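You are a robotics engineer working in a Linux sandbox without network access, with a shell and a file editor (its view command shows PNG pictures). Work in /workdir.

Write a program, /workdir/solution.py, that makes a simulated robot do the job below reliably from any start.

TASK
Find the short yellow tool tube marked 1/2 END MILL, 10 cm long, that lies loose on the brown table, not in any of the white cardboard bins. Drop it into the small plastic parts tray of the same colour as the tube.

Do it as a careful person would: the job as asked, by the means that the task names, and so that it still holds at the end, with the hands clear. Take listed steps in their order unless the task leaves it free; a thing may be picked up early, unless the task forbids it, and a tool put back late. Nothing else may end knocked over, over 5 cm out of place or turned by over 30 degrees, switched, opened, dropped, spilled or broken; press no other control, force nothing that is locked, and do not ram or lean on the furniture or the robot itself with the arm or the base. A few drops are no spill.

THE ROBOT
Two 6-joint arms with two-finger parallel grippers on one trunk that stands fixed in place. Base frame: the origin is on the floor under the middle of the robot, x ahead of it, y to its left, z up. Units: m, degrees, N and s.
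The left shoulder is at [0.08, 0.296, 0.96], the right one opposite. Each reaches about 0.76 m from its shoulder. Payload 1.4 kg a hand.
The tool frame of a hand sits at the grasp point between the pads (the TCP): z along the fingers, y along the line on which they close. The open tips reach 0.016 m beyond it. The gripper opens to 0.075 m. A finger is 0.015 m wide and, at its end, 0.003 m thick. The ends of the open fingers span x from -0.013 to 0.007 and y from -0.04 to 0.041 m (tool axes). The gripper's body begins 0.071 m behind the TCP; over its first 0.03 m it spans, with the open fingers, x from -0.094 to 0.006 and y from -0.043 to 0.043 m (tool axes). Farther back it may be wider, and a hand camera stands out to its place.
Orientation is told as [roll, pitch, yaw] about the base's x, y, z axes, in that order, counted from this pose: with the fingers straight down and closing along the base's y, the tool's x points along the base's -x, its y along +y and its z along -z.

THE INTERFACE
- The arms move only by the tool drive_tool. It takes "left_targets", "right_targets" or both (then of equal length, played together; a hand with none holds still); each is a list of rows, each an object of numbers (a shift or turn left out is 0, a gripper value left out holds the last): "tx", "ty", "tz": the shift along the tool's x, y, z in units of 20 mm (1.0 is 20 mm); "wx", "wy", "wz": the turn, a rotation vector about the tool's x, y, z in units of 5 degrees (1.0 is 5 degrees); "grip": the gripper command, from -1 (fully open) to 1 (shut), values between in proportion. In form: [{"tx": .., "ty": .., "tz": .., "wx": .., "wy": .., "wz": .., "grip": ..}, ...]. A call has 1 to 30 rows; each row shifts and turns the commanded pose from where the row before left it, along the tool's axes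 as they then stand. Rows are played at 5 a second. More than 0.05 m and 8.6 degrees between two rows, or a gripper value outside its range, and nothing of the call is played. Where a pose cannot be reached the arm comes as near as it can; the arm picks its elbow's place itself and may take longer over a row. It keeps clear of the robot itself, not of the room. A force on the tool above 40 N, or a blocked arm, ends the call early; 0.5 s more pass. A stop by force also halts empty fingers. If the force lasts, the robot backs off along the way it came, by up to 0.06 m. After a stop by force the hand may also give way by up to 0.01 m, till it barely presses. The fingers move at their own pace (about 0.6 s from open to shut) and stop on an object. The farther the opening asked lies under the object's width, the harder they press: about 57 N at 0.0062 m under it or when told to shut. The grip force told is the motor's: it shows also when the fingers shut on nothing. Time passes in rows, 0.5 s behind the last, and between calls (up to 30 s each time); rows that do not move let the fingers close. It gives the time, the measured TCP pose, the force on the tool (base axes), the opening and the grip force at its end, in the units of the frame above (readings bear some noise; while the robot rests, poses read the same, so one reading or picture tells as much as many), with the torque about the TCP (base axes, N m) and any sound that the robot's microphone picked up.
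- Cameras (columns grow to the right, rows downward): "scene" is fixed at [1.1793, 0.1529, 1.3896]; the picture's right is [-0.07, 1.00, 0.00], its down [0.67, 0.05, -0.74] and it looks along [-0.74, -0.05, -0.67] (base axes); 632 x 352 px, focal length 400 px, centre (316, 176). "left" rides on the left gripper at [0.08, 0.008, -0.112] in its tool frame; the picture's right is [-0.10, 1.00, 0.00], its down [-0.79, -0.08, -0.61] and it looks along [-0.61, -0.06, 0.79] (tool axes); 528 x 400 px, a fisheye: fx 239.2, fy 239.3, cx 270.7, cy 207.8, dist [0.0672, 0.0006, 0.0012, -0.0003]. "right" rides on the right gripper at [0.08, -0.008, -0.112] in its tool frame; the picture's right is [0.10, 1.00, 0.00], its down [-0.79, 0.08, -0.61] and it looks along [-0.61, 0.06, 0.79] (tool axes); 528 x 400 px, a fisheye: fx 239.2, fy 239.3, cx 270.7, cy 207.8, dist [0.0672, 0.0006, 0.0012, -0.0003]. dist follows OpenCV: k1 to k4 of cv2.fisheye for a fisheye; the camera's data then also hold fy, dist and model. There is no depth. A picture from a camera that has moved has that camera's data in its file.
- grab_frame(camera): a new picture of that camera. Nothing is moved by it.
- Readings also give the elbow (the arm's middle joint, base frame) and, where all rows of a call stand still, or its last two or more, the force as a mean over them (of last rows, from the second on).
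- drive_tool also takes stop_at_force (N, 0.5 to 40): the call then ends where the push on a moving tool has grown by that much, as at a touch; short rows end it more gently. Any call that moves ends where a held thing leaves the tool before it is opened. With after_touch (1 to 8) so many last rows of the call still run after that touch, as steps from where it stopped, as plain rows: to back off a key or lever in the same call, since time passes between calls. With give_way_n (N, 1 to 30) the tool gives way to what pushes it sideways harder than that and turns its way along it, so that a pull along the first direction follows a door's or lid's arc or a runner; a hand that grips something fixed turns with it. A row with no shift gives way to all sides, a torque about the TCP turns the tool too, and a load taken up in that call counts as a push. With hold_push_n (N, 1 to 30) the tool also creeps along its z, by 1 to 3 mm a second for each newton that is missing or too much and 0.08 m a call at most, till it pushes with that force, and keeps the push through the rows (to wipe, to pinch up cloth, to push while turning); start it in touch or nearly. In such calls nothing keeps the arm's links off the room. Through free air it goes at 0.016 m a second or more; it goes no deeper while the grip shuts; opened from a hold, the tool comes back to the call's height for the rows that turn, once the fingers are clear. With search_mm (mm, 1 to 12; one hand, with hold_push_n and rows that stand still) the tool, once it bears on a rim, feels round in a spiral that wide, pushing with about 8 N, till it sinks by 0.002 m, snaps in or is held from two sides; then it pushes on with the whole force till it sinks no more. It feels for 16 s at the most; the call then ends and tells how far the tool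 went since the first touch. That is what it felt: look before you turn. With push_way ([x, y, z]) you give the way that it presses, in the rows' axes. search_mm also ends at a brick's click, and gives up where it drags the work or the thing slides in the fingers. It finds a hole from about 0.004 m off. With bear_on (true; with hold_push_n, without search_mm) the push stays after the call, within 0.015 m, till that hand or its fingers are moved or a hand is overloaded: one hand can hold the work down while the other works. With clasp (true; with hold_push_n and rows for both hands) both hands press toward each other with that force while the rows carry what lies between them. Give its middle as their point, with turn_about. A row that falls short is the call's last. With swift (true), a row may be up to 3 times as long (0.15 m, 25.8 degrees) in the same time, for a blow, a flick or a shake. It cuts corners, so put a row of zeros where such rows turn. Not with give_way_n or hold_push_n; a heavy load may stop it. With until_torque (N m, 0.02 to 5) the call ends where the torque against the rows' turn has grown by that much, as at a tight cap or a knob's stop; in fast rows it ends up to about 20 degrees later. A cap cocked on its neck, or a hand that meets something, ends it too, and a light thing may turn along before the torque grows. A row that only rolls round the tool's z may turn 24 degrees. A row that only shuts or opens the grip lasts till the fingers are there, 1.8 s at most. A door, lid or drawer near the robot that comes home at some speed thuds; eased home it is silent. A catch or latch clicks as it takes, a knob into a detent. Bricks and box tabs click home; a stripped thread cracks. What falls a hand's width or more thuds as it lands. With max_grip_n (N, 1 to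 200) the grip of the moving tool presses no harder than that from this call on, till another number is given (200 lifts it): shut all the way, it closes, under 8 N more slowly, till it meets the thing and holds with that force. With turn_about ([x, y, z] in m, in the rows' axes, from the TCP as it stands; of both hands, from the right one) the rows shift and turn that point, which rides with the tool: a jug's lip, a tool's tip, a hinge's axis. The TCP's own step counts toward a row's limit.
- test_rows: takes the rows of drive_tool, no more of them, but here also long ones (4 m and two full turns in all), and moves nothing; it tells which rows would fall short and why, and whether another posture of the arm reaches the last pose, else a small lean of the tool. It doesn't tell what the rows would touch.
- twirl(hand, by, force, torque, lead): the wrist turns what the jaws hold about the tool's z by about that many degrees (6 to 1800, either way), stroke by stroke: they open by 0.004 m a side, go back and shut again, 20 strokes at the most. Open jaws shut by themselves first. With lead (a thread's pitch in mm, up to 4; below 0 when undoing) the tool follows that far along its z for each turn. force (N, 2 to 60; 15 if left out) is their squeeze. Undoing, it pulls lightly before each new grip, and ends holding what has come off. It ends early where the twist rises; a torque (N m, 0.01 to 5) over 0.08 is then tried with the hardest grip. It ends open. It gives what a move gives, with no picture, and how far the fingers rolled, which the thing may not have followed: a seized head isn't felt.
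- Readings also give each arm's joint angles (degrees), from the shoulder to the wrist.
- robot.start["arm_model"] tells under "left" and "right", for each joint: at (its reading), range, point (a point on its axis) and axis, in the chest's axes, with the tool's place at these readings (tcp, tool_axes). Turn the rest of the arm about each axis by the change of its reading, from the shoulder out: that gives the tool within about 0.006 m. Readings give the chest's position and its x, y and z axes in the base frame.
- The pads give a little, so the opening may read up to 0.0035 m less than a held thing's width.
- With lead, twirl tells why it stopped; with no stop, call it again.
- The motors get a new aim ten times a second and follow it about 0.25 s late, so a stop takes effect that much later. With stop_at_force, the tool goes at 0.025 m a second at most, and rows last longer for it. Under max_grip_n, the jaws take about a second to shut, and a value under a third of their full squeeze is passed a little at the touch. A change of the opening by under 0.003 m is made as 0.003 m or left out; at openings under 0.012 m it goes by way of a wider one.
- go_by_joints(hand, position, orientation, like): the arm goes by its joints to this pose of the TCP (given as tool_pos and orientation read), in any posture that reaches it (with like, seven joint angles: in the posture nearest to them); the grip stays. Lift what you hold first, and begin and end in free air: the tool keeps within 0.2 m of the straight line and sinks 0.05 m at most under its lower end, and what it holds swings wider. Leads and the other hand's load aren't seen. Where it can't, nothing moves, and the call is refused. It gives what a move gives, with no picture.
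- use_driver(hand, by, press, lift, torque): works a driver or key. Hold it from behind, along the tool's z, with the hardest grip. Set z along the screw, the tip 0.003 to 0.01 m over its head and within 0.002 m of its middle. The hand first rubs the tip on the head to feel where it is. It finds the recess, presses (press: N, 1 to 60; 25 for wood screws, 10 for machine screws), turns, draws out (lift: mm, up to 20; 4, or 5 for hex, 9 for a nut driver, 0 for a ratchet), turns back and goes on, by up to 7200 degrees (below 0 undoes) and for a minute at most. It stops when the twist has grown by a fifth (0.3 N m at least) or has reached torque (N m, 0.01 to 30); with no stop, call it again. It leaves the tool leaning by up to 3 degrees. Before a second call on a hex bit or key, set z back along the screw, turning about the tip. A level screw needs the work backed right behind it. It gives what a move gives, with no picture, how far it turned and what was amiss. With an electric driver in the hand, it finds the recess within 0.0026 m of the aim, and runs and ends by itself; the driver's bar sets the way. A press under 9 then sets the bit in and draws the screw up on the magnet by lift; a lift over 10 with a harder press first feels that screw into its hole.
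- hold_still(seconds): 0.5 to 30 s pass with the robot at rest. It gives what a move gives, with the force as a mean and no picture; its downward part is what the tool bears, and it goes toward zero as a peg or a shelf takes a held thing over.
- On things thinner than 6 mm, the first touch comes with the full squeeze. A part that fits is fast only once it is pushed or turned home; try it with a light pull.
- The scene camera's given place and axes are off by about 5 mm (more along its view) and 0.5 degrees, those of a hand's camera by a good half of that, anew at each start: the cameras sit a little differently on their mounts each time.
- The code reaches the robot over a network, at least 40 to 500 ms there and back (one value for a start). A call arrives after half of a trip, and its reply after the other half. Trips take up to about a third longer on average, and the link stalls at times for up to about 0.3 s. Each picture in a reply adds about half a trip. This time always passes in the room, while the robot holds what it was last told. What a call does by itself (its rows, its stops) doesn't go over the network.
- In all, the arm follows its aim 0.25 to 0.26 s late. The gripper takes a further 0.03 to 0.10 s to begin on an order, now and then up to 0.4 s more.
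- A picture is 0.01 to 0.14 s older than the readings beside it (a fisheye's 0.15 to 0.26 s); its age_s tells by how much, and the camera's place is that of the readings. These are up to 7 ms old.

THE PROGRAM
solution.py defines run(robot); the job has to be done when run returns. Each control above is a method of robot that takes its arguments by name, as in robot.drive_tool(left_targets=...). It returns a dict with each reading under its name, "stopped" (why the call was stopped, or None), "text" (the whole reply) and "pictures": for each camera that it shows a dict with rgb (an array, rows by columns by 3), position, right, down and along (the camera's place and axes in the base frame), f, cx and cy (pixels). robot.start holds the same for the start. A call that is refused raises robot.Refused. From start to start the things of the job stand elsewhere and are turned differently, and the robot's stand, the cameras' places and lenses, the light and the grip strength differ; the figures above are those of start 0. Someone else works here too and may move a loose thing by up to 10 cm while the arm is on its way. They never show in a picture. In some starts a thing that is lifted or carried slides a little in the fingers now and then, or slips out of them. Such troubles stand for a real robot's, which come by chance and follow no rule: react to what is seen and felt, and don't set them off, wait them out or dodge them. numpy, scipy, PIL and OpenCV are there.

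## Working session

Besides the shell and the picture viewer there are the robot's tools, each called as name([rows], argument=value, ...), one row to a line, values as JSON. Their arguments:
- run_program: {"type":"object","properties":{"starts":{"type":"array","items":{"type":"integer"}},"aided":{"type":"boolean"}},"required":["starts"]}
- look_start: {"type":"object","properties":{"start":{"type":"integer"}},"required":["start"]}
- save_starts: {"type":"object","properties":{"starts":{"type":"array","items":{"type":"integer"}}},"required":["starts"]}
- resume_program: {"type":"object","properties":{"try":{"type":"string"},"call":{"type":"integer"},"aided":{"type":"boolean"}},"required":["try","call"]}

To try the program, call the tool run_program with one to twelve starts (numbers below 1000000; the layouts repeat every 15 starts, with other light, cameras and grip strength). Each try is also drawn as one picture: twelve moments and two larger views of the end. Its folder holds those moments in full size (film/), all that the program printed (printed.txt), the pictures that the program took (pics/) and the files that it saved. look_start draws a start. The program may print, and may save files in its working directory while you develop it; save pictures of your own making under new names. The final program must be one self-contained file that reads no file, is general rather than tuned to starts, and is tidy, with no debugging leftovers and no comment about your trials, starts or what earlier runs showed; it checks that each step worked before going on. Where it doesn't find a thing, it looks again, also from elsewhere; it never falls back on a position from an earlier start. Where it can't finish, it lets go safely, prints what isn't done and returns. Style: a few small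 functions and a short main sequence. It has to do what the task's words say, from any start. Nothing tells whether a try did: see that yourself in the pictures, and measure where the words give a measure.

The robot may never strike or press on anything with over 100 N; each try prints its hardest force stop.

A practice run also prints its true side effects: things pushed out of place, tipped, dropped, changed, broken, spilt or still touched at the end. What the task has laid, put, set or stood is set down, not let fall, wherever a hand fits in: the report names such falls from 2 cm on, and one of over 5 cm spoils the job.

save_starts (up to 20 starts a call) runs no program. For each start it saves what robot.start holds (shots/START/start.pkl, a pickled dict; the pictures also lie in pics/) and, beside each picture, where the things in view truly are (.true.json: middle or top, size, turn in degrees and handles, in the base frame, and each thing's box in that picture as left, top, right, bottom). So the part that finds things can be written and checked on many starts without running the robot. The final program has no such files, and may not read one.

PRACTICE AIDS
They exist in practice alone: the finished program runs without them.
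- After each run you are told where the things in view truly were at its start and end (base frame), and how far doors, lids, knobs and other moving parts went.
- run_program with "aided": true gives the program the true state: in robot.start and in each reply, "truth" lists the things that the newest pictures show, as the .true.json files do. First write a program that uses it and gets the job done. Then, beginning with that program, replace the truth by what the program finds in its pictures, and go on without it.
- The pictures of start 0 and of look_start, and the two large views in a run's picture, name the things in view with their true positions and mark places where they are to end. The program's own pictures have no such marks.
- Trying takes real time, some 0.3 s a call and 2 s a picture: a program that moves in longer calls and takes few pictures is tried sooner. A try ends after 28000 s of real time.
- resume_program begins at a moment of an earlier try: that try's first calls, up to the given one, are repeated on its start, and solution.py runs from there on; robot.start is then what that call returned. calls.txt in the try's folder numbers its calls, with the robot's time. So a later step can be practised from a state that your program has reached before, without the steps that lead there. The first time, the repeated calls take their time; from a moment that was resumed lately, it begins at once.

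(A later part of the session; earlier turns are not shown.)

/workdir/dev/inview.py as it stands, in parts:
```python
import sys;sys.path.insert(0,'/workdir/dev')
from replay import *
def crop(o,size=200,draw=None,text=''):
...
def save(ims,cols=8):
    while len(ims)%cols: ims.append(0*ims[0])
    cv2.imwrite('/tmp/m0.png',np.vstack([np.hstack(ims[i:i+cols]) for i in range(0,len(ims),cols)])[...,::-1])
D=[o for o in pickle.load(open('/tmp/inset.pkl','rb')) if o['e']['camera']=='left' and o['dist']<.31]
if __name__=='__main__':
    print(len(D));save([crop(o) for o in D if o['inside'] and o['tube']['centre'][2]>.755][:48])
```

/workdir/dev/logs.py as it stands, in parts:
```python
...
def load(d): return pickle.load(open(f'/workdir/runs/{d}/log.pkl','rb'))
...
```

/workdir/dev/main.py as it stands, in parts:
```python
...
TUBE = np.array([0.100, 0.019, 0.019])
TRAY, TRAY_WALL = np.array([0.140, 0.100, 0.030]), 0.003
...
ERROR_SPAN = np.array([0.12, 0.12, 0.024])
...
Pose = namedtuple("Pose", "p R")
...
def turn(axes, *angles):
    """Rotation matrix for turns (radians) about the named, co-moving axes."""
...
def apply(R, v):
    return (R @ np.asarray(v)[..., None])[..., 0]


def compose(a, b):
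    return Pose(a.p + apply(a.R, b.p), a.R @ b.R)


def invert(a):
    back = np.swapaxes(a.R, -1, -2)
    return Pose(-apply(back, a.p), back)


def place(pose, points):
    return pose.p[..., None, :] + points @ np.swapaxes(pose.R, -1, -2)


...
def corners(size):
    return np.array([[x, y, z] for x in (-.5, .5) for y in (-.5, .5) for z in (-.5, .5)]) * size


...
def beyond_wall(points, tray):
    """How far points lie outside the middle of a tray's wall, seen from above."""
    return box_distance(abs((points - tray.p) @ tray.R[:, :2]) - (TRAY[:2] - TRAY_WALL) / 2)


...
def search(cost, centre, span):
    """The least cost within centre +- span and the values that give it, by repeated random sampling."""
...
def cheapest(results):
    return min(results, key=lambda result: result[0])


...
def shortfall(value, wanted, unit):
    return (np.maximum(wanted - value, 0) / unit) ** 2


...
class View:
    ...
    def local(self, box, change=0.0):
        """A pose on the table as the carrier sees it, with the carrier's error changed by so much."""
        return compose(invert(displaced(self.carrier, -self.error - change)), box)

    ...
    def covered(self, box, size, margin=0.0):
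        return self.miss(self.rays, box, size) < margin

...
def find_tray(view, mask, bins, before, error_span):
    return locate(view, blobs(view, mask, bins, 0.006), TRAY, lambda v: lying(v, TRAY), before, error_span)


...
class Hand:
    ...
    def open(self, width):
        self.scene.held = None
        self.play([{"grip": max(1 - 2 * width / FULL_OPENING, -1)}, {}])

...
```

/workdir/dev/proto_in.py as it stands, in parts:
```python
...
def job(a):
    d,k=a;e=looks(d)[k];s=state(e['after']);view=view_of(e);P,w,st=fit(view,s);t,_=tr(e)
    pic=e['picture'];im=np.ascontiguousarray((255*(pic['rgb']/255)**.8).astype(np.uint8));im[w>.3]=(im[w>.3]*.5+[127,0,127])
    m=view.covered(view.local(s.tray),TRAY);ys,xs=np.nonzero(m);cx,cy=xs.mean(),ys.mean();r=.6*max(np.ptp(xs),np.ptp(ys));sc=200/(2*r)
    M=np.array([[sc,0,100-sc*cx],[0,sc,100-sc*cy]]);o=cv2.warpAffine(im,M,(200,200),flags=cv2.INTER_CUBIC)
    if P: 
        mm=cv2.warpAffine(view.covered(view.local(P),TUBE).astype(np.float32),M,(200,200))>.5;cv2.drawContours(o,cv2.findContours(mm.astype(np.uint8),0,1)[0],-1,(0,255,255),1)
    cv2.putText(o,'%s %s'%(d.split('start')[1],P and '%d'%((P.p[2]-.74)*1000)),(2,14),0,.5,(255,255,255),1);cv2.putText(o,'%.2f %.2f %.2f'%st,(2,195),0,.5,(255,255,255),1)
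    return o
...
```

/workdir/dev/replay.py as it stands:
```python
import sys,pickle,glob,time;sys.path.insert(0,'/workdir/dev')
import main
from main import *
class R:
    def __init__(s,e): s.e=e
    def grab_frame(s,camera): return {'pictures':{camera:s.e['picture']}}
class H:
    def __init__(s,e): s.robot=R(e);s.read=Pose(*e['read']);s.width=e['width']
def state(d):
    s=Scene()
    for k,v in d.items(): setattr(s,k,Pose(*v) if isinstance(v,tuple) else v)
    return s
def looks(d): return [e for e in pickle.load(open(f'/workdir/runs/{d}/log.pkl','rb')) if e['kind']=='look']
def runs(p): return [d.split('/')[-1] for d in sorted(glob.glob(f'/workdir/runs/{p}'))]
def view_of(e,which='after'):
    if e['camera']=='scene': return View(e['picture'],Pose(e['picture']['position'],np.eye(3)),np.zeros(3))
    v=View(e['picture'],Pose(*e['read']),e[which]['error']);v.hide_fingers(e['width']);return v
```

View /tmp/m0.png

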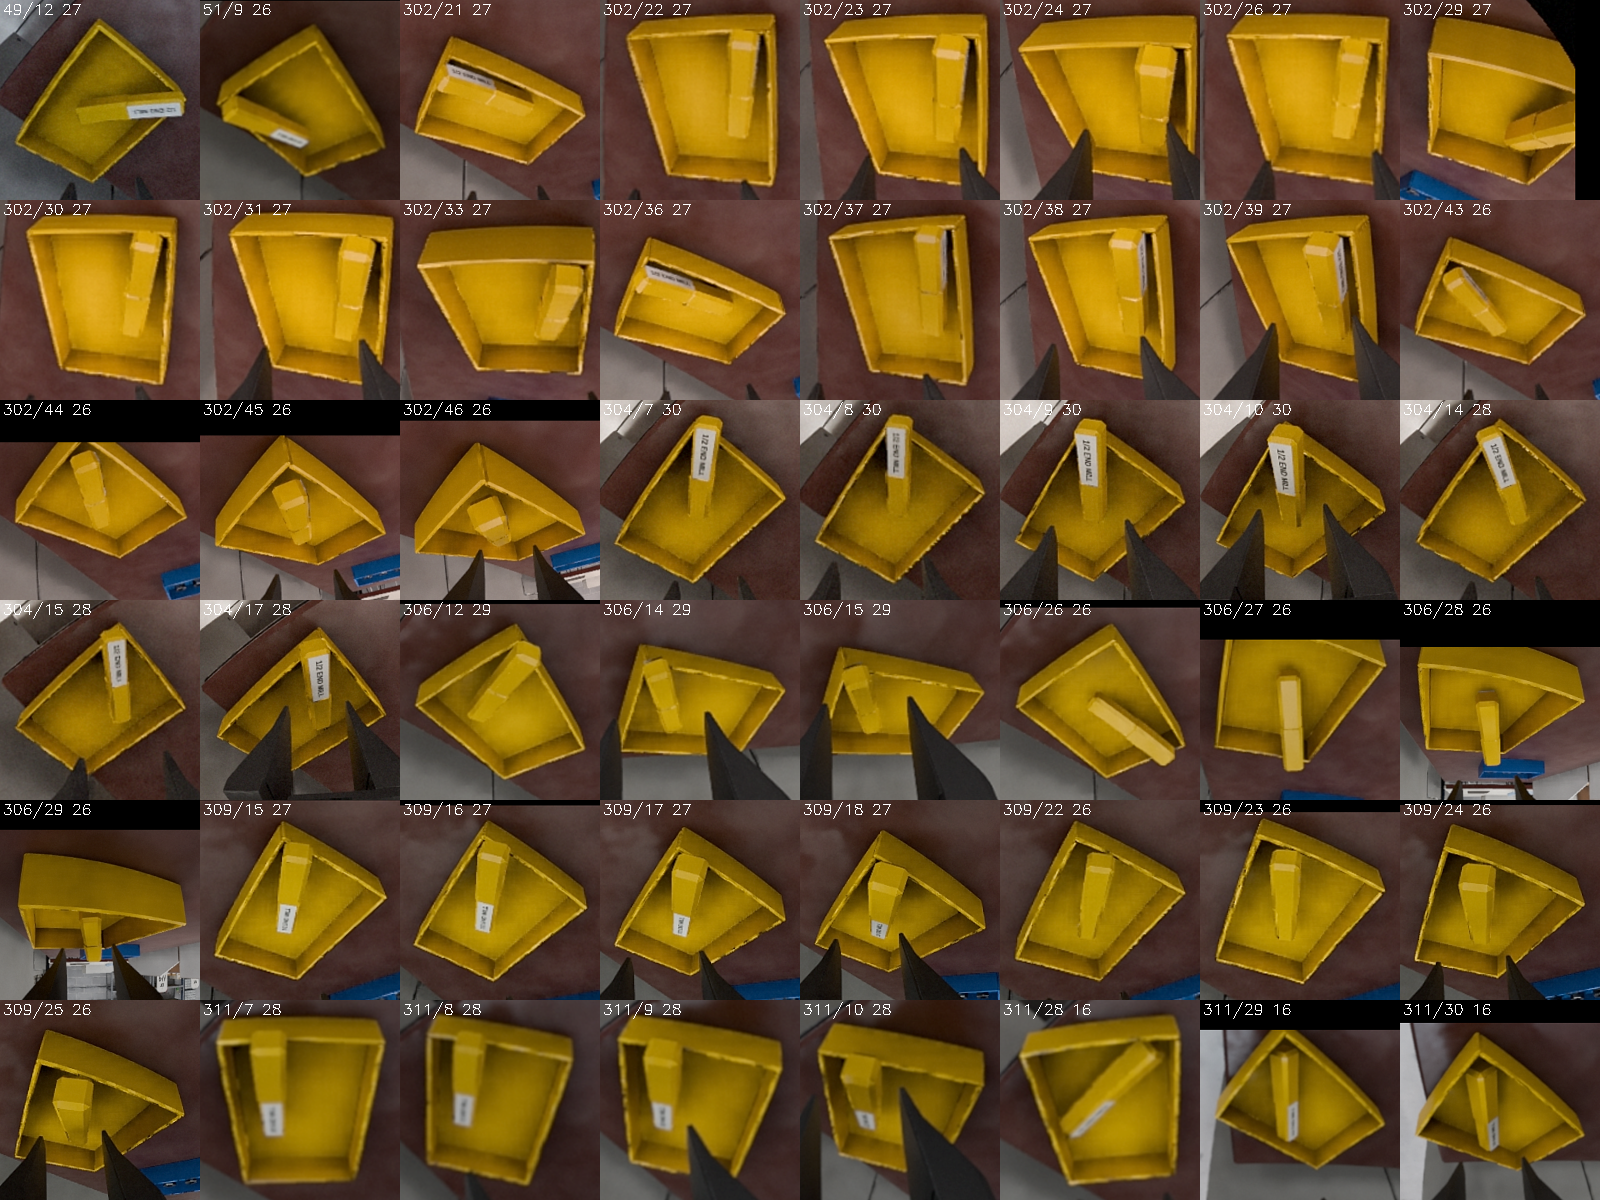

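```bash
cd /workdir && cat > dev/proto2.py <<'EOF'
import sys;sys.path.insert(0,'/workdir/dev')
from inview import *
from scipy.ndimage import maximum_filter, gaussian_filter
from multiprocessing import Pool
import os
N=16
PAR=dict(blur=1.0,k=1.5,scale=.03,tol=.7,own=7,ends=.15)
for a in sys.argv[1:]:
    if '=' in a: PAR[a.split('=')[0]]=float(a.split('=')[1])
def project(view,pic,P):
    x,y,z=np.moveaxis((P-view.origin)@(np.array([pic['right'],pic['down'],pic['along']])@view.carrier.R).T,-1,0)
    r=np.hypot(x,y)+1e-9;t=np.arctan2(r,z);s=t*np.polyval(np.r_[pic['dist'][::-1],1],t*t)/r
    return pic['cx']+pic['f']*x*s,pic['cy']+pic['fy']*y*s
def cells(view,pic,box,lines):
    u,v=project(view,pic,place(view.local(box),lines.reshape(-1,3)))
    u,v=(a.reshape(a.shape[:-1]+lines.shape[:2]) for a in (u,v))
    way=np.round(np.arctan2(np.gradient(v,axis=-1),np.gradient(u,axis=-1))*N/np.pi).astype(int)%N
    return way,np.round(v).astype(int).clip(0,399),np.round(u).astype(int).clip(0,527)
def box_edges(size,n):
    c=corners(size);return np.array([np.linspace(c[i],c[i+k],n) for k in (4,2,1) for i in range(8) if not i&k])
def edge_maps(view):
    gy,gx=np.gradient(np.log(cv2.GaussianBlur(view.green,(0,0),PAR['blur'])+10))
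    a=np.arange(N)[:,None,None]*np.pi/N
    e=abs(gy*np.cos(a)-gx*np.sin(a))-PAR['k']*abs(gx*np.cos(a)+gy*np.sin(a))
    e=np.maximum(e,0);return (e/(e+PAR['scale'])*view.free).astype(np.float32)
def model(v,tray,lean):
    x,y,yaw=np.moveaxis(v[...,:3],-1,0);pitch=lean*(v[...,3] if lean else 0*x)
    return compose(tray,Pose(np.stack([x,y,TRAY_WALL-TRAY[2]/2+TUBE[2]/2*np.cos(pitch)+.048*np.sin(pitch)],-1),turn('zy',yaw,-pitch)))
def fit(o):
    e=o['e'];s=state(e['after']);view=view_of(e);pic=e['picture']
    E=edge_maps(view);own=np.zeros(E.shape,bool)
    for size in TRAY,TRAY-2*TRAY_WALL*np.array([1,1,0]):
        own[cells(view,pic,s.tray,box_edges(size,100))]=True
    own=maximum_filter(own,(3,int(PAR['own']),int(PAR['own'])),mode='wrap')
    E[own]=0;E*=view.covered(view.local(s.tray),TRAY+[.05,.05,.0])|view.yellow
    E=gaussian_filter(E,(0,PAR['tol'],PAR['tol']))
    L=box_edges(TUBE-[.004,.001,.001],12)
    def cost(v,lean):
        P=model(v,s.tray,lean);sc=E[cells(view,pic,P,L[:8])].mean(-1)
        top=sc[:,1]+sc[:,3]+.7*np.maximum(sc[:,0],sc[:,2])+PAR['ends']*(np.maximum(sc[:,4],sc[:,5])+np.maximum(sc[:,6],sc[:,7]))
        b=beyond_wall(place(P,corners(TUBE)[::2]),s.tray);low,high=b[:,:2].max(1),b[:,2:].max(1)
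        return -top+shortfall(-low,0,.005)+(shortfall(high,-.006,.005) if lean else shortfall(-high,0,.005))
    res=[]
    for lean in 0,1:
        res.append(cheapest(search(lambda v:cost(v,lean),np.r_[0,0,yaw,.3][:3+lean],np.r_[.05,.04,np.pi/12,.06][:3+lean]) for yaw in np.arange(6*(1+lean))*np.pi/6))
    lean=int(res[1][0]<res[0][0]);P=model(res[lean][1],s.tray,lean)
    out=dict(flat=-res[0][0],lean=-res[1][0],P=P)
    if o['inside']:
        t,T=o['tube'],o['tray'];d=(P.p-s.tray.p)-(np.array(t['centre'])-T['centre']);a=np.radians(t['yaw'])
        out['err']=np.r_[d[0]*np.cos(a)+d[1]*np.sin(a),-d[0]*np.sin(a)+d[1]*np.cos(a),d[2]]*1000,(np.degrees(np.arctan2(P.R[1,0],P.R[0,0])-a)+90)%180-90
    out['im']=crop(o,200,P,'%.2f %.2f'%(out['flat'],out['lean']));return out
if __name__=='__main__':
    t=time.time();S=D[::int(PAR.get('every',1))]
    with Pool(2) as p: Rr=p.map(fit,S)
    print('time',(time.time()-t)*2/len(S));bad=[]
    for name,sel in('propped',lambda o:o['inside'] and o['tube']['centre'][2]>.76),('flat',lambda o:o['inside'] and o['tube']['centre'][2]<=.76),('empty',lambda o:not o['inside']):
        X=[(o,r) for o,r in zip(S,Rr) if sel(o)]
        print(name,len(X),'best',np.round(np.percentile([max(r['flat'],r['lean']) for o,r in X],[0,10,50,90,100]),2),'lean-flat',np.round(np.percentile([r['lean']-r['flat'] for o,r in X],[0,10,25,50,75,90,100]),2))
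        if name!='empty':
            w=[(o,r) for o,r in X if abs(r['err'][0][1])>7 or abs(r['err'][1])>10 or abs(r['err'][0][0])>15];c=[(o,r) for o,r in X if (r['lean']>r['flat'])!=(name=='propped')]
            print('  pose wrong',len(w),'class wrong',len(c));bad+=[r['im'] for o,r in X if any(o is q for q,_ in w+c)]
    if bad: save(bad[:48])
EOF
OMP_NUM_THREADS=1 OPENBLAS_NUM_THREADS=1 timeout 570 python3 dev/proto2.py
```

```text
time 0.7772747889543191
propped 45 best [1.03 1.17 1.5  1.96 2.13] lean-flat [-0.14  0.08  0.19  0.27  0.36  0.49  0.56]
  pose wrong 13 class wrong 2
flat 93 best [1.25 1.45 1.68 1.99 2.15] lean-flat [-0.25 -0.11 -0.03  0.05  0.14  0.23  0.6 ]
  pose wrong 49 class wrong 65
empty 18 best [1.   1.   1.1  1.2  1.28] lean-flat [-0.05  0.19  0.28  0.33  0.39  0.41  0.43]
```

View /tmp/m0.png

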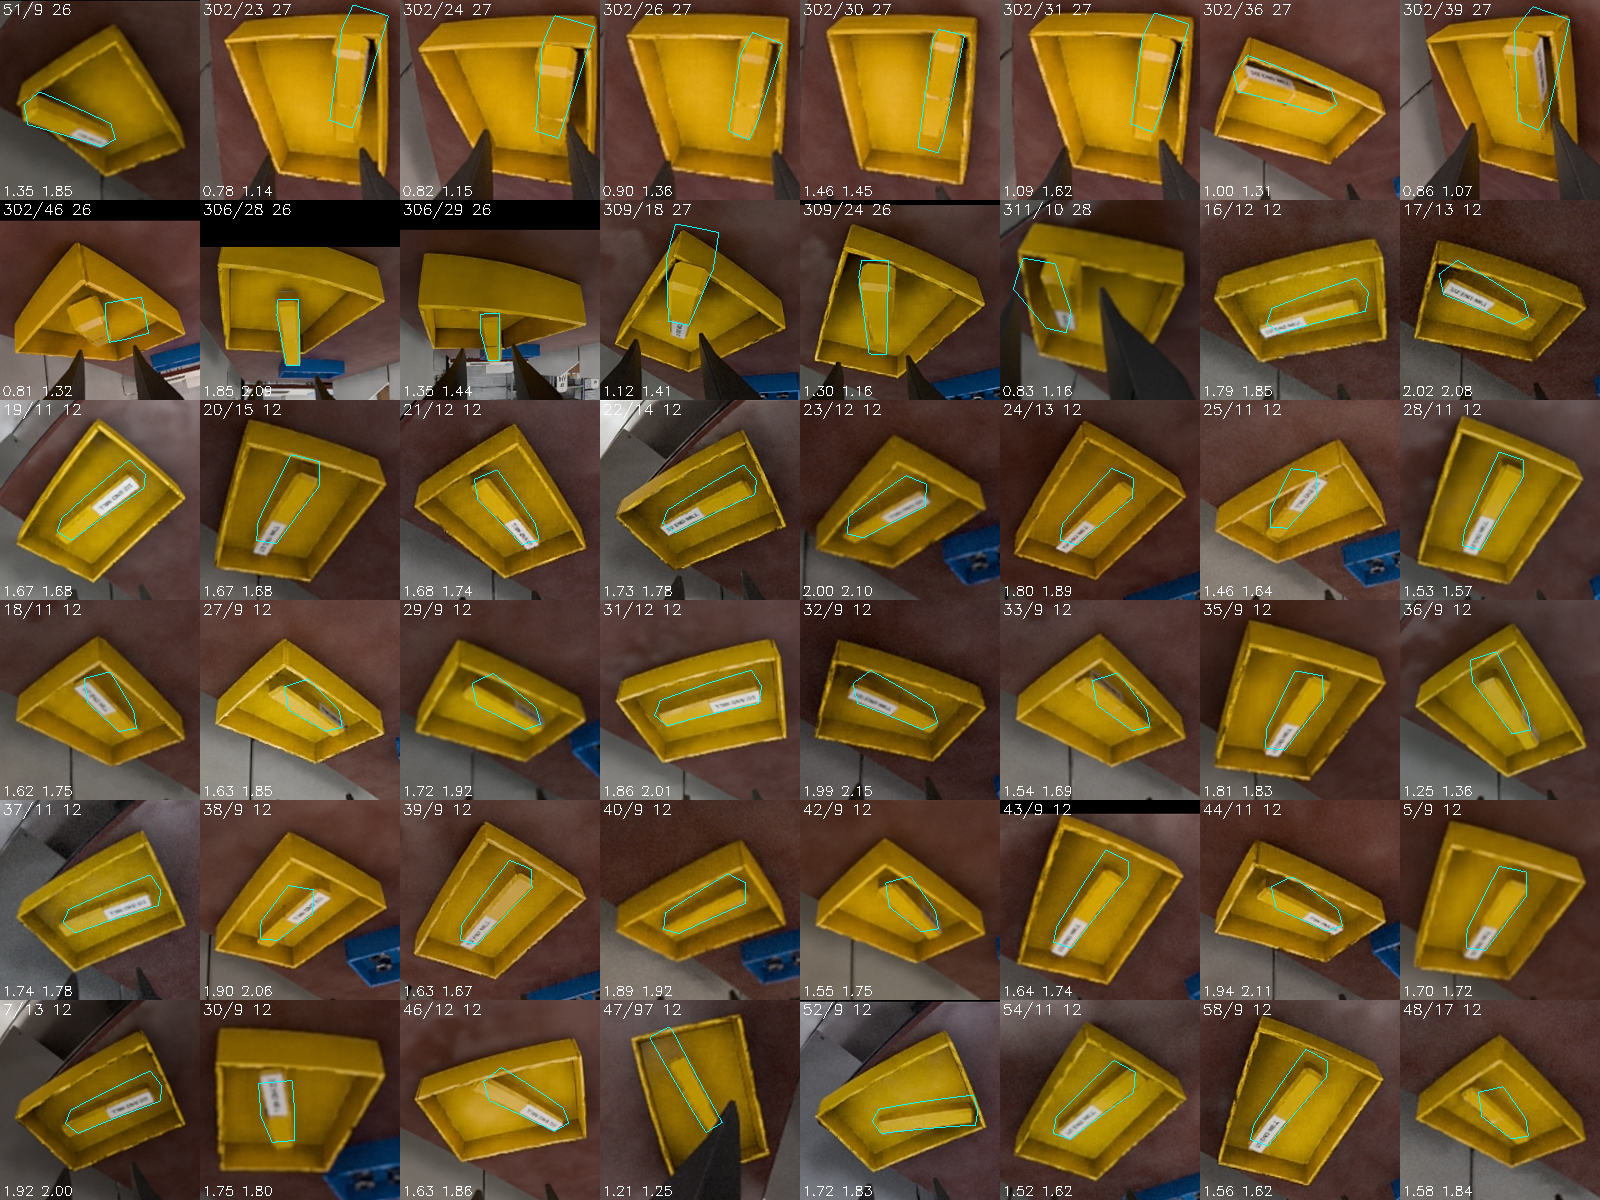

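```bash
cd /workdir && cat > dev/proto3.py <<'EOF'
import sys;sys.path.insert(0,'/workdir/dev')
from inview import *
from scipy.ndimage import maximum_filter, gaussian_filter
from multiprocessing import Pool
N=16
PAR=dict(blur=.8,wide=2.5,sub=1,k=1.0,scale=.02,tol=.6,own=5,ends=.2,use=7,wf=.5,ws=.7,shr=.001,bot=.5)
for a in sys.argv[1:]:
    if '=' in a: PAR[a.split('=')[0]]=float(a.split('=')[1])
ALL={(o['d'],o['k']):o for o in pickle.load(open('/tmp/inset.pkl','rb'))}
def project(view,pic,P):
    x,y,z=np.moveaxis((P-view.origin)@(np.array([pic['right'],pic['down'],pic['along']])@view.carrier.R).T,-1,0)
    s=1/z
    if 'dist' in pic: r=np.hypot(x,y)+1e-9;t=np.arctan2(r,z);s=t*np.polyval(np.r_[pic['dist'][::-1],1],t*t)/r
    return pic['cx']+pic['f']*x*s,pic['cy']+pic.get('fy',pic['f'])*y*s
def cells(view,pic,box,lines):
    u,v=project(view,pic,place(view.local(box),lines.reshape(-1,3)))
    u,v=(a.reshape(a.shape[:-1]+lines.shape[:2]) for a in (u,v));h,w=view.green.shape
    way=np.round(np.arctan2(np.gradient(v,axis=-1),np.gradient(u,axis=-1))*N/np.pi).astype(int)%N
    return way,np.round(v).astype(int).clip(0,h-1),np.round(u).astype(int).clip(0,w-1)
def box_edges(size,n):
    c=corners(size);return np.array([np.linspace(c[i],c[i+k],n) for k in (4,2,1) for i in range(8) if not i&k])
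def edge_maps(view):
    light=np.log(view.green+10)
    g=[np.gradient(cv2.GaussianBlur(light,(0,0),b)) for b in (PAR['blur'],PAR['wide'])]
    a=np.arange(N)[:,None,None]*np.pi/N
    (gy,gx),(hy,hx)=g
    e=abs(gy*np.cos(a)-gx*np.sin(a))-PAR['k']*abs(gx*np.cos(a)+gy*np.sin(a))-PAR['sub']*abs(hy*np.cos(a)-hx*np.sin(a))
    e=np.maximum(e,0);return (e/(e+PAR['scale'])*view.free).astype(np.float32)
def model(v,tray,lean):
    x,y,yaw=np.moveaxis(v[...,:3],-1,0);pitch=lean*(v[...,3] if lean else 0*x)
    return compose(tray,Pose(np.stack([x,y,TRAY_WALL-TRAY[2]/2+TUBE[2]/2*np.cos(pitch)+.048*np.sin(pitch)],-1),turn('zy',yaw,-pitch)))
def prep(o,ref):
    e=o['e'];tray=Pose(*e['after']['tray']);view=view_of(e);pic=e['picture']
    if tray.R[:,0]@ref.R[:,0]<0: tray=Pose(tray.p,tray.R@turn('z',np.pi))
    E=edge_maps(view);own=np.zeros(E.shape,bool)
    for size in TRAY,TRAY-2*TRAY_WALL*np.array([1,1,0]):
        own[cells(view,pic,tray,box_edges(size,100))]=True
    n=int(PAR['own']) if o['dist']<.31 else 3
    E[maximum_filter(own,(3,n,n),mode='wrap')]=0
    return view,pic,tray,gaussian_filter(E,(0,PAR['tol'],PAR['tol'])),(1 if o['dist']<.31 else PAR['ws'] if e['camera']=='scene' else PAR['wf'])
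def fit(G):
    o=G[0];s=state(o['e']['after']);V=[prep(q,s.tray) for i,q in enumerate(G) if q and int(PAR['use'])>>i&1]
    L=box_edges(TUBE-[.004,PAR['shr'],PAR['shr']],12)
    def cost(v,lean):
        tot=0
        for view,pic,tray,E,w in V:
            P=model(v,tray,lean);sc=E[cells(view,pic,P,L[:8])].mean(-1)
            side=apply(np.swapaxes(P.R,-1,-2),view.carrier.p+view.carrier.R@view.origin-P.p)[:,1]
            tot=tot+w*(sc[:,1]+sc[:,3]+PAR['bot']*np.where(side<0,sc[:,0],sc[:,2])+PAR['ends']*(sc[:,5]+sc[:,7]))
        b=beyond_wall(place(P,corners(TUBE)[::2]),tray);low,high=b[:,:2].max(1),b[:,2:].max(1)
        return -tot/sum(x[-1] for x in V)+shortfall(-low,0,.01)+(shortfall(high,0,.01) if lean else shortfall(-high,0,.01))
    res=[]
    for lean in 0,1:
        res.append(cheapest(search(lambda v:cost(v,lean),np.r_[0,0,yaw,.32][:3+lean],np.r_[.05,.04,np.pi/12,.05][:3+lean]) for yaw in np.arange(6*(1+lean))*np.pi/6))
    lean=int(res[1][0]<res[0][0]);P=model(res[lean][1],s.tray,lean)
    out=dict(flat=-res[0][0],lean=-res[1][0],P=P)
    t,T=o['tube'],o['tray'];d=(P.p-s.tray.p)-(np.array(t['centre'])-T['centre']);a=np.radians(t['yaw'])
    out['err']=np.r_[d[0]*np.cos(a)+d[1]*np.sin(a),-d[0]*np.sin(a)+d[1]*np.cos(a),d[2]]*1000,(np.degrees(np.arctan2(P.R[1,0],P.R[0,0])-a)+90)%180-90
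    out['im']=[crop(o,200,P,'%.2f %.2f'%(out['flat'],out['lean']))]+[crop(G[1],200,model(res[lean][1],prep(G[1],s.tray)[2],lean)) if G[1] else np.zeros((200,200,3),np.uint8)];return out
def groups():
    S=[]
    for o in D:
        if not o['inside']: continue
        sc,far=ALL.get((o['d'],o['k']-1)),ALL.get((o['d'],o['k']-2))
        if sc and sc['e']['camera']!='scene': sc,far=None,sc
        if far and far['e']['camera']=='left' and far['dist']>.33 and far['tube']['centre']==o['tube']['centre']: S.append([o,sc,far])
    return S
if __name__=='__main__':
    t=time.time();S=groups()
    with Pool(2) as p: Rr=p.map(fit,S)
    print(sys.argv[1:],'time',round((time.time()-t)*2/len(S),1),'with scene',sum(g[1] is not None for g in S));bad=[]
    for name,sel in('propped',lambda o:o['tube']['centre'][2]>.76),('flat',lambda o:o['tube']['centre'][2]<=.76):
        X=[(g[0],r) for g,r in zip(S,Rr) if sel(g[0])]
        w=[(o,r) for o,r in X if abs(r['err'][0][1])>7 or abs(r['err'][1])>10 or abs(r['err'][0][0])>15];c=[(o,r) for o,r in X if (r['lean']>r['flat'])!=(name=='propped')]
        print(' ',name,len(X),'best',np.round(np.percentile([max(r['flat'],r['lean']) for o,r in X],[0,50]),2),'lean/flat',np.round(np.percentile([r['lean']/r['flat'] for o,r in X],[0,10,25,50,75,90,100]),2),'pose wrong',len(w),'class wrong',len(c))
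        bad+=[i for o,r in X if any(o is q for q,_ in w+c) for i in r['im']]
    if bad: save(bad[:48])
EOF
export OMP_NUM_THREADS=1 OPENBLAS_NUM_THREADS=1; for u in use=1 use=5 use=3 use=7; do timeout 140 python3 dev/proto3.py $u; done
```

```text
['use=1'] time 0.9 with scene 72
  propped 13 best [0.76 1.15] lean/flat [1.02 1.1  1.19 1.23 1.36 1.57 2.18] pose wrong 2 class wrong 0
  flat 64 best [0.84 1.23] lean/flat [0.73 0.86 0.89 0.96 1.   1.08 1.14] pose wrong 17 class wrong 18
['use=5'] time 1.5 with scene 72
  propped 13 best [0.77 1.08] lean/flat [1.07 1.14 1.22 1.35 1.45 1.79 1.94] pose wrong 0 class wrong 0
  flat 64 best [0.81 1.21] lean/flat [0.64 0.73 0.77 0.86 0.93 1.   1.12] pose wrong 7 class wrong 7
['use=3'] time 1.4 with scene 72
  propped 13 best [0.89 1.04] lean/flat [1.04 1.14 1.31 1.46 1.63 1.78 2.18] pose wrong 2 class wrong 0
  flat 64 best [0.76 1.15] lean/flat [0.54 0.63 0.68 0.8  0.88 1.   1.25] pose wrong 8 class wrong 7
['use=7'] time 2.2 with scene 72
  propped 13 best [0.85 1.03] lean/flat [1.15 1.23 1.34 1.51 1.66 1.76 1.94] pose wrong 0 class wrong 0
  flat 64 best [0.81 1.15] lean/flat [0.53 0.61 0.66 0.75 0.85 0.93 1.23] pose wrong 2 class wrong 2
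```

View /tmp/m0.png

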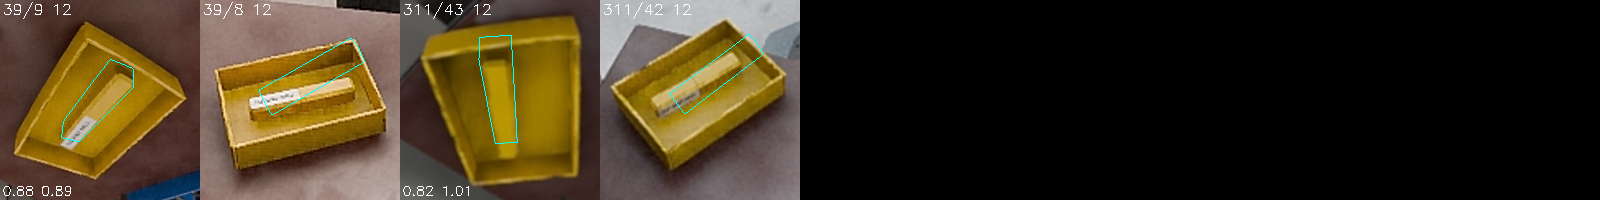

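```bash
cd /workdir && python3 - <<'EOF'
s=open('dev/proto3.py').read()
s=s.replace("bot=.5)","bot=.5,bins=6,fb=1)")
s=s.replace("np.r_[.05,.04,np.pi/12,.05][:3+lean]) for yaw in np.arange(6*(1+lean))*np.pi/6))","np.r_[.05 if lean else .03,.04,np.pi/2/B,.05][:3+lean]) for yaw in np.arange(B*(1+lean))*np.pi/B))")
s=s.replace("    for lean in 0,1:\n","    for lean in 0,1:\n        B=int(PAR['bins']*(1 if lean else PAR['fb']))\n")
open('dev/proto3.py','w').write(s)
EOF
export OMP_NUM_THREADS=1 OPENBLAS_NUM_THREADS=1; for u in "fb=2" "fb=2 tol=1" "fb=2 tol=1 wf=1 ws=1" "fb=2 tol=1 ends=.5"; do timeout 140 python3 dev/proto3.py $u; done
```

```text
['fb=2'] time 2.7 with scene 72
  propped 13 best [0.85 1.03] lean/flat [1.14 1.23 1.34 1.52 1.66 1.8  1.96] pose wrong 0 class wrong 0
  flat 64 best [0.81 1.15] lean/flat [0.53 0.61 0.66 0.75 0.85 0.93 1.23] pose wrong 2 class wrong 2
['fb=2', 'tol=1'] time 2.8 with scene 72
  propped 13 best [0.72 0.93] lean/flat [1.09 1.25 1.32 1.51 1.57 1.77 1.92] pose wrong 0 class wrong 0
  flat 64 best [0.71 1.  ] lean/flat [0.56 0.64 0.69 0.77 0.84 0.92 1.15] pose wrong 2 class wrong 2
['fb=2', 'tol=1', 'wf=1', 'ws=1'] time 2.8 with scene 72
  propped 13 best [0.71 0.93] lean/flat [1.15 1.31 1.35 1.42 1.6  1.78 1.86] pose wrong 1 class wrong 0
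  flat 64 best [0.69 1.01] lean/flat [0.56 0.61 0.67 0.76 0.86 0.91 1.17] pose wrong 2 class wrong 2
['fb=2', 'tol=1', 'ends=.5'] time 2.9 with scene 72
  propped 13 best [0.74 1.03] lean/flat [1.01 1.24 1.34 1.42 1.57 1.68 1.77] pose wrong 0 class wrong 0
  flat 64 best [0.83 1.16] lean/flat [0.51 0.61 0.66 0.73 0.8  0.86 1.08] pose wrong 1 class wrong 1
```

```bash
cd /workdir && cat > /tmp/t.py <<'EOF'
import sys;sys.path.insert(0,'/workdir/dev')
from proto3 import *
import cam
ims=[]
for G in groups():
    if (G[0]['d'].split('start')[1],G[0]['k']) in (('39',9),('311',43)):
        for o in G:
            s=state(o['e']['after']);t,T=o['tube'],o['tray']
            TP=Pose(np.array(T['centre']),turn('z',np.radians(T['yaw'])))
            if TP.R[:,0]@s.tray.R[:,0]<0: TP=Pose(TP.p,TP.R@turn('z',np.pi))
            P=compose(compose(s.tray,invert(TP)),Pose(np.array(t['centre']),turn('z',np.radians(t['yaw']))))
            print(o['e']['camera'],np.round((s.tray.p-TP.p)*1000),np.round(np.degrees(np.arctan2(*(TP.R.T@s.tray.R)[[1,0],0])),1),np.round(s.error*[57,57,1000],1))
            pic=o['e']['picture']=dict(o['e']['picture']);view=view_of(o['e']);im=pic['rgb']=pic['rgb'].copy()
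            _,v,u=cells(view,pic,s.tray,box_edges(TRAY,25));im[v,u]=[255,0,255]
            ims.append(crop(o,500,P))
save(ims,3)
EOF
python3 /tmp/t.py
```

```text
left [2. 3. 0.] -1.7 [ 2.1  2.  -0.9]
scene [-2. -3.  0.] 0.3 [ 2.1  2.1 -0.5]
left [-6. -3.  0.] -3.0 [ 2.1  2.1 -0.5]
left [ -5. -10.   0.] -0.5 [-0.9 -3.1 19.8]
scene [-9. -0.  0.] 0.1 [-1.1 -3.4 21. ]
left [-14.  10.   0.] 0.2 [-1.1 -3.4 21. ]
```

View /tmp/m0.png

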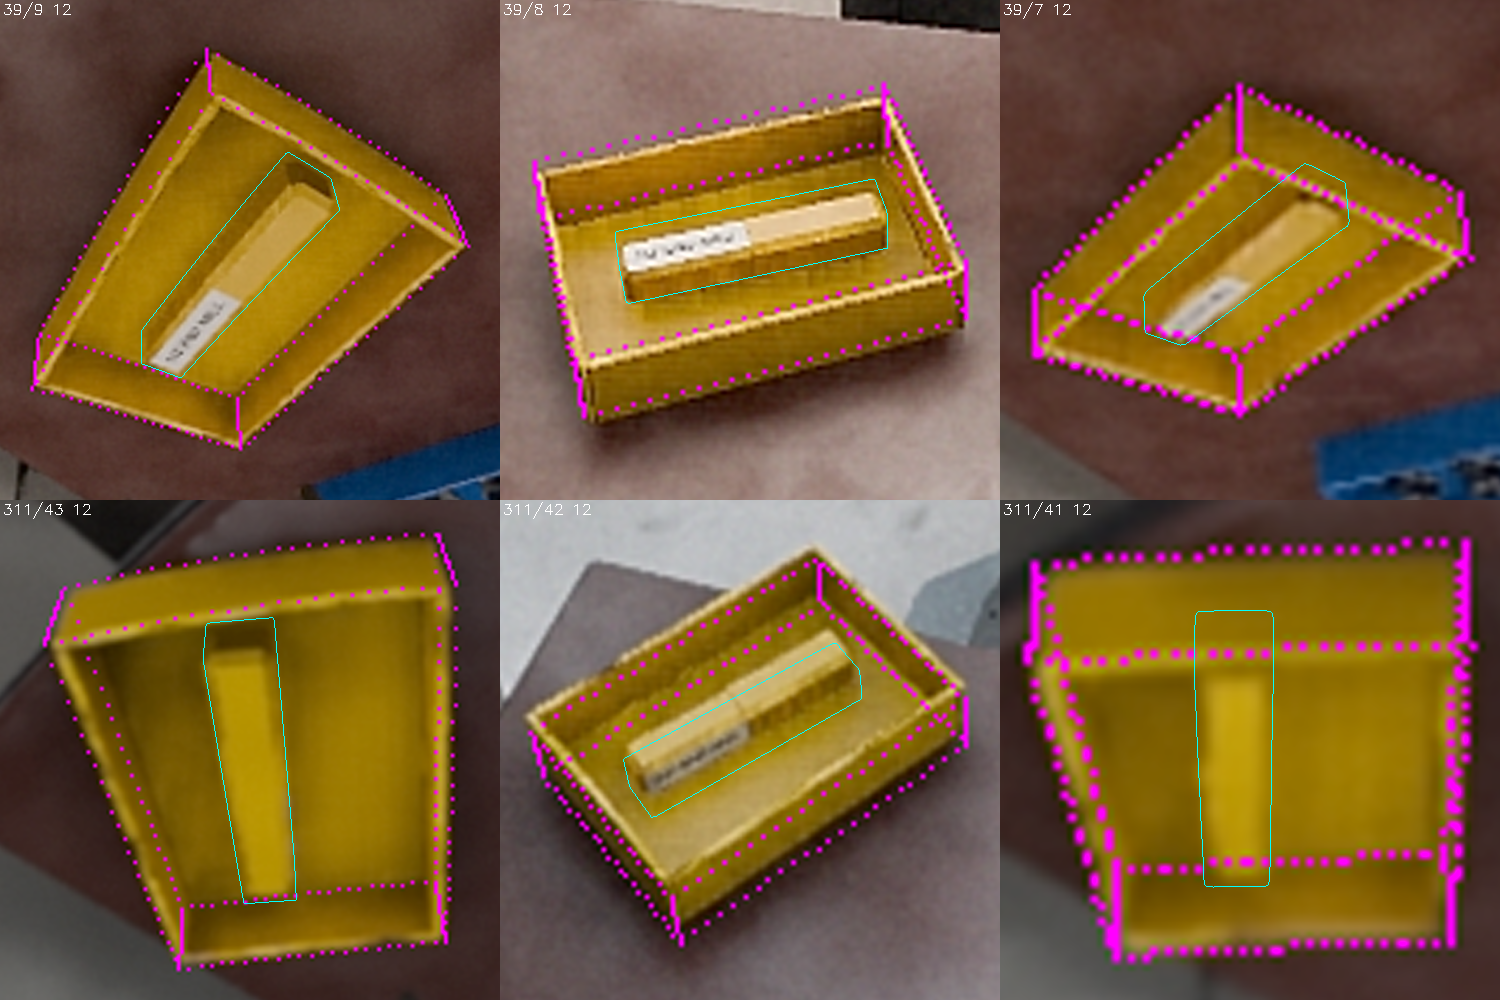

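```bash
cd /workdir && python3 - <<'EOF'
s=open('dev/proto3.py').read()
s=s.replace("""    if tray.R[:,0]@ref.R[:,0]<0""","""    if e['camera']=='scene': tray=find_tray(view,view.yellow,e['before']['bins'],Pose(*e['before']['tray']),ERROR_SPAN/5) or tray
    if tray.R[:,0]@ref.R[:,0]<0""")
open('dev/proto3.py','w').write(s)
EOF
export OMP_NUM_THREADS=1 OPENBLAS_NUM_THREADS=1; for u in "shr=.001" "shr=.003" "shr=.003 wf=1 ws=1 ends=.4" "shr=.003 wf=1 ws=1 ends=.4 use=5"; do timeout 140 python3 dev/proto3.py $u; done
```

```text
['shr=.001'] time 2.4 with scene 72
  propped 13 best [0.85 1.11] lean/flat [1.17 1.31 1.34 1.6  1.73 1.93 1.99] pose wrong 1 class wrong 0
  flat 64 best [0.77 1.17] lean/flat [0.59 0.64 0.69 0.73 0.79 0.88 0.98] pose wrong 0 class wrong 0
['shr=.003'] time 2.4 with scene 72
  propped 13 best [0.7  1.14] lean/flat [1.11 1.21 1.37 1.56 1.86 2.01 2.2 ] pose wrong 0 class wrong 0
  flat 64 best [0.85 1.23] lean/flat [0.6  0.62 0.66 0.74 0.83 0.89 0.94] pose wrong 0 class wrong 0
['shr=.003', 'wf=1', 'ws=1', 'ends=.4'] time 2.4 with scene 72
  propped 13 best [0.78 1.25] lean/flat [1.14 1.21 1.26 1.67 1.85 2.   2.1 ] pose wrong 0 class wrong 0
  flat 64 best [0.92 1.35] lean/flat [0.52 0.58 0.63 0.69 0.78 0.85 0.91] pose wrong 0 class wrong 0
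['shr=.003', 'wf=1', 'ws=1', 'ends=.4', 'use=5'] time 1.6 with scene 72
  propped 13 best [0.78 1.27] lean/flat [1.03 1.21 1.29 1.36 1.5  1.73 1.98] pose wrong 0 class wrong 0
  flat 64 best [0.94 1.33] lean/flat [0.64 0.7  0.75 0.83 0.93 1.02 1.19] pose wrong 8 class wrong 8
```

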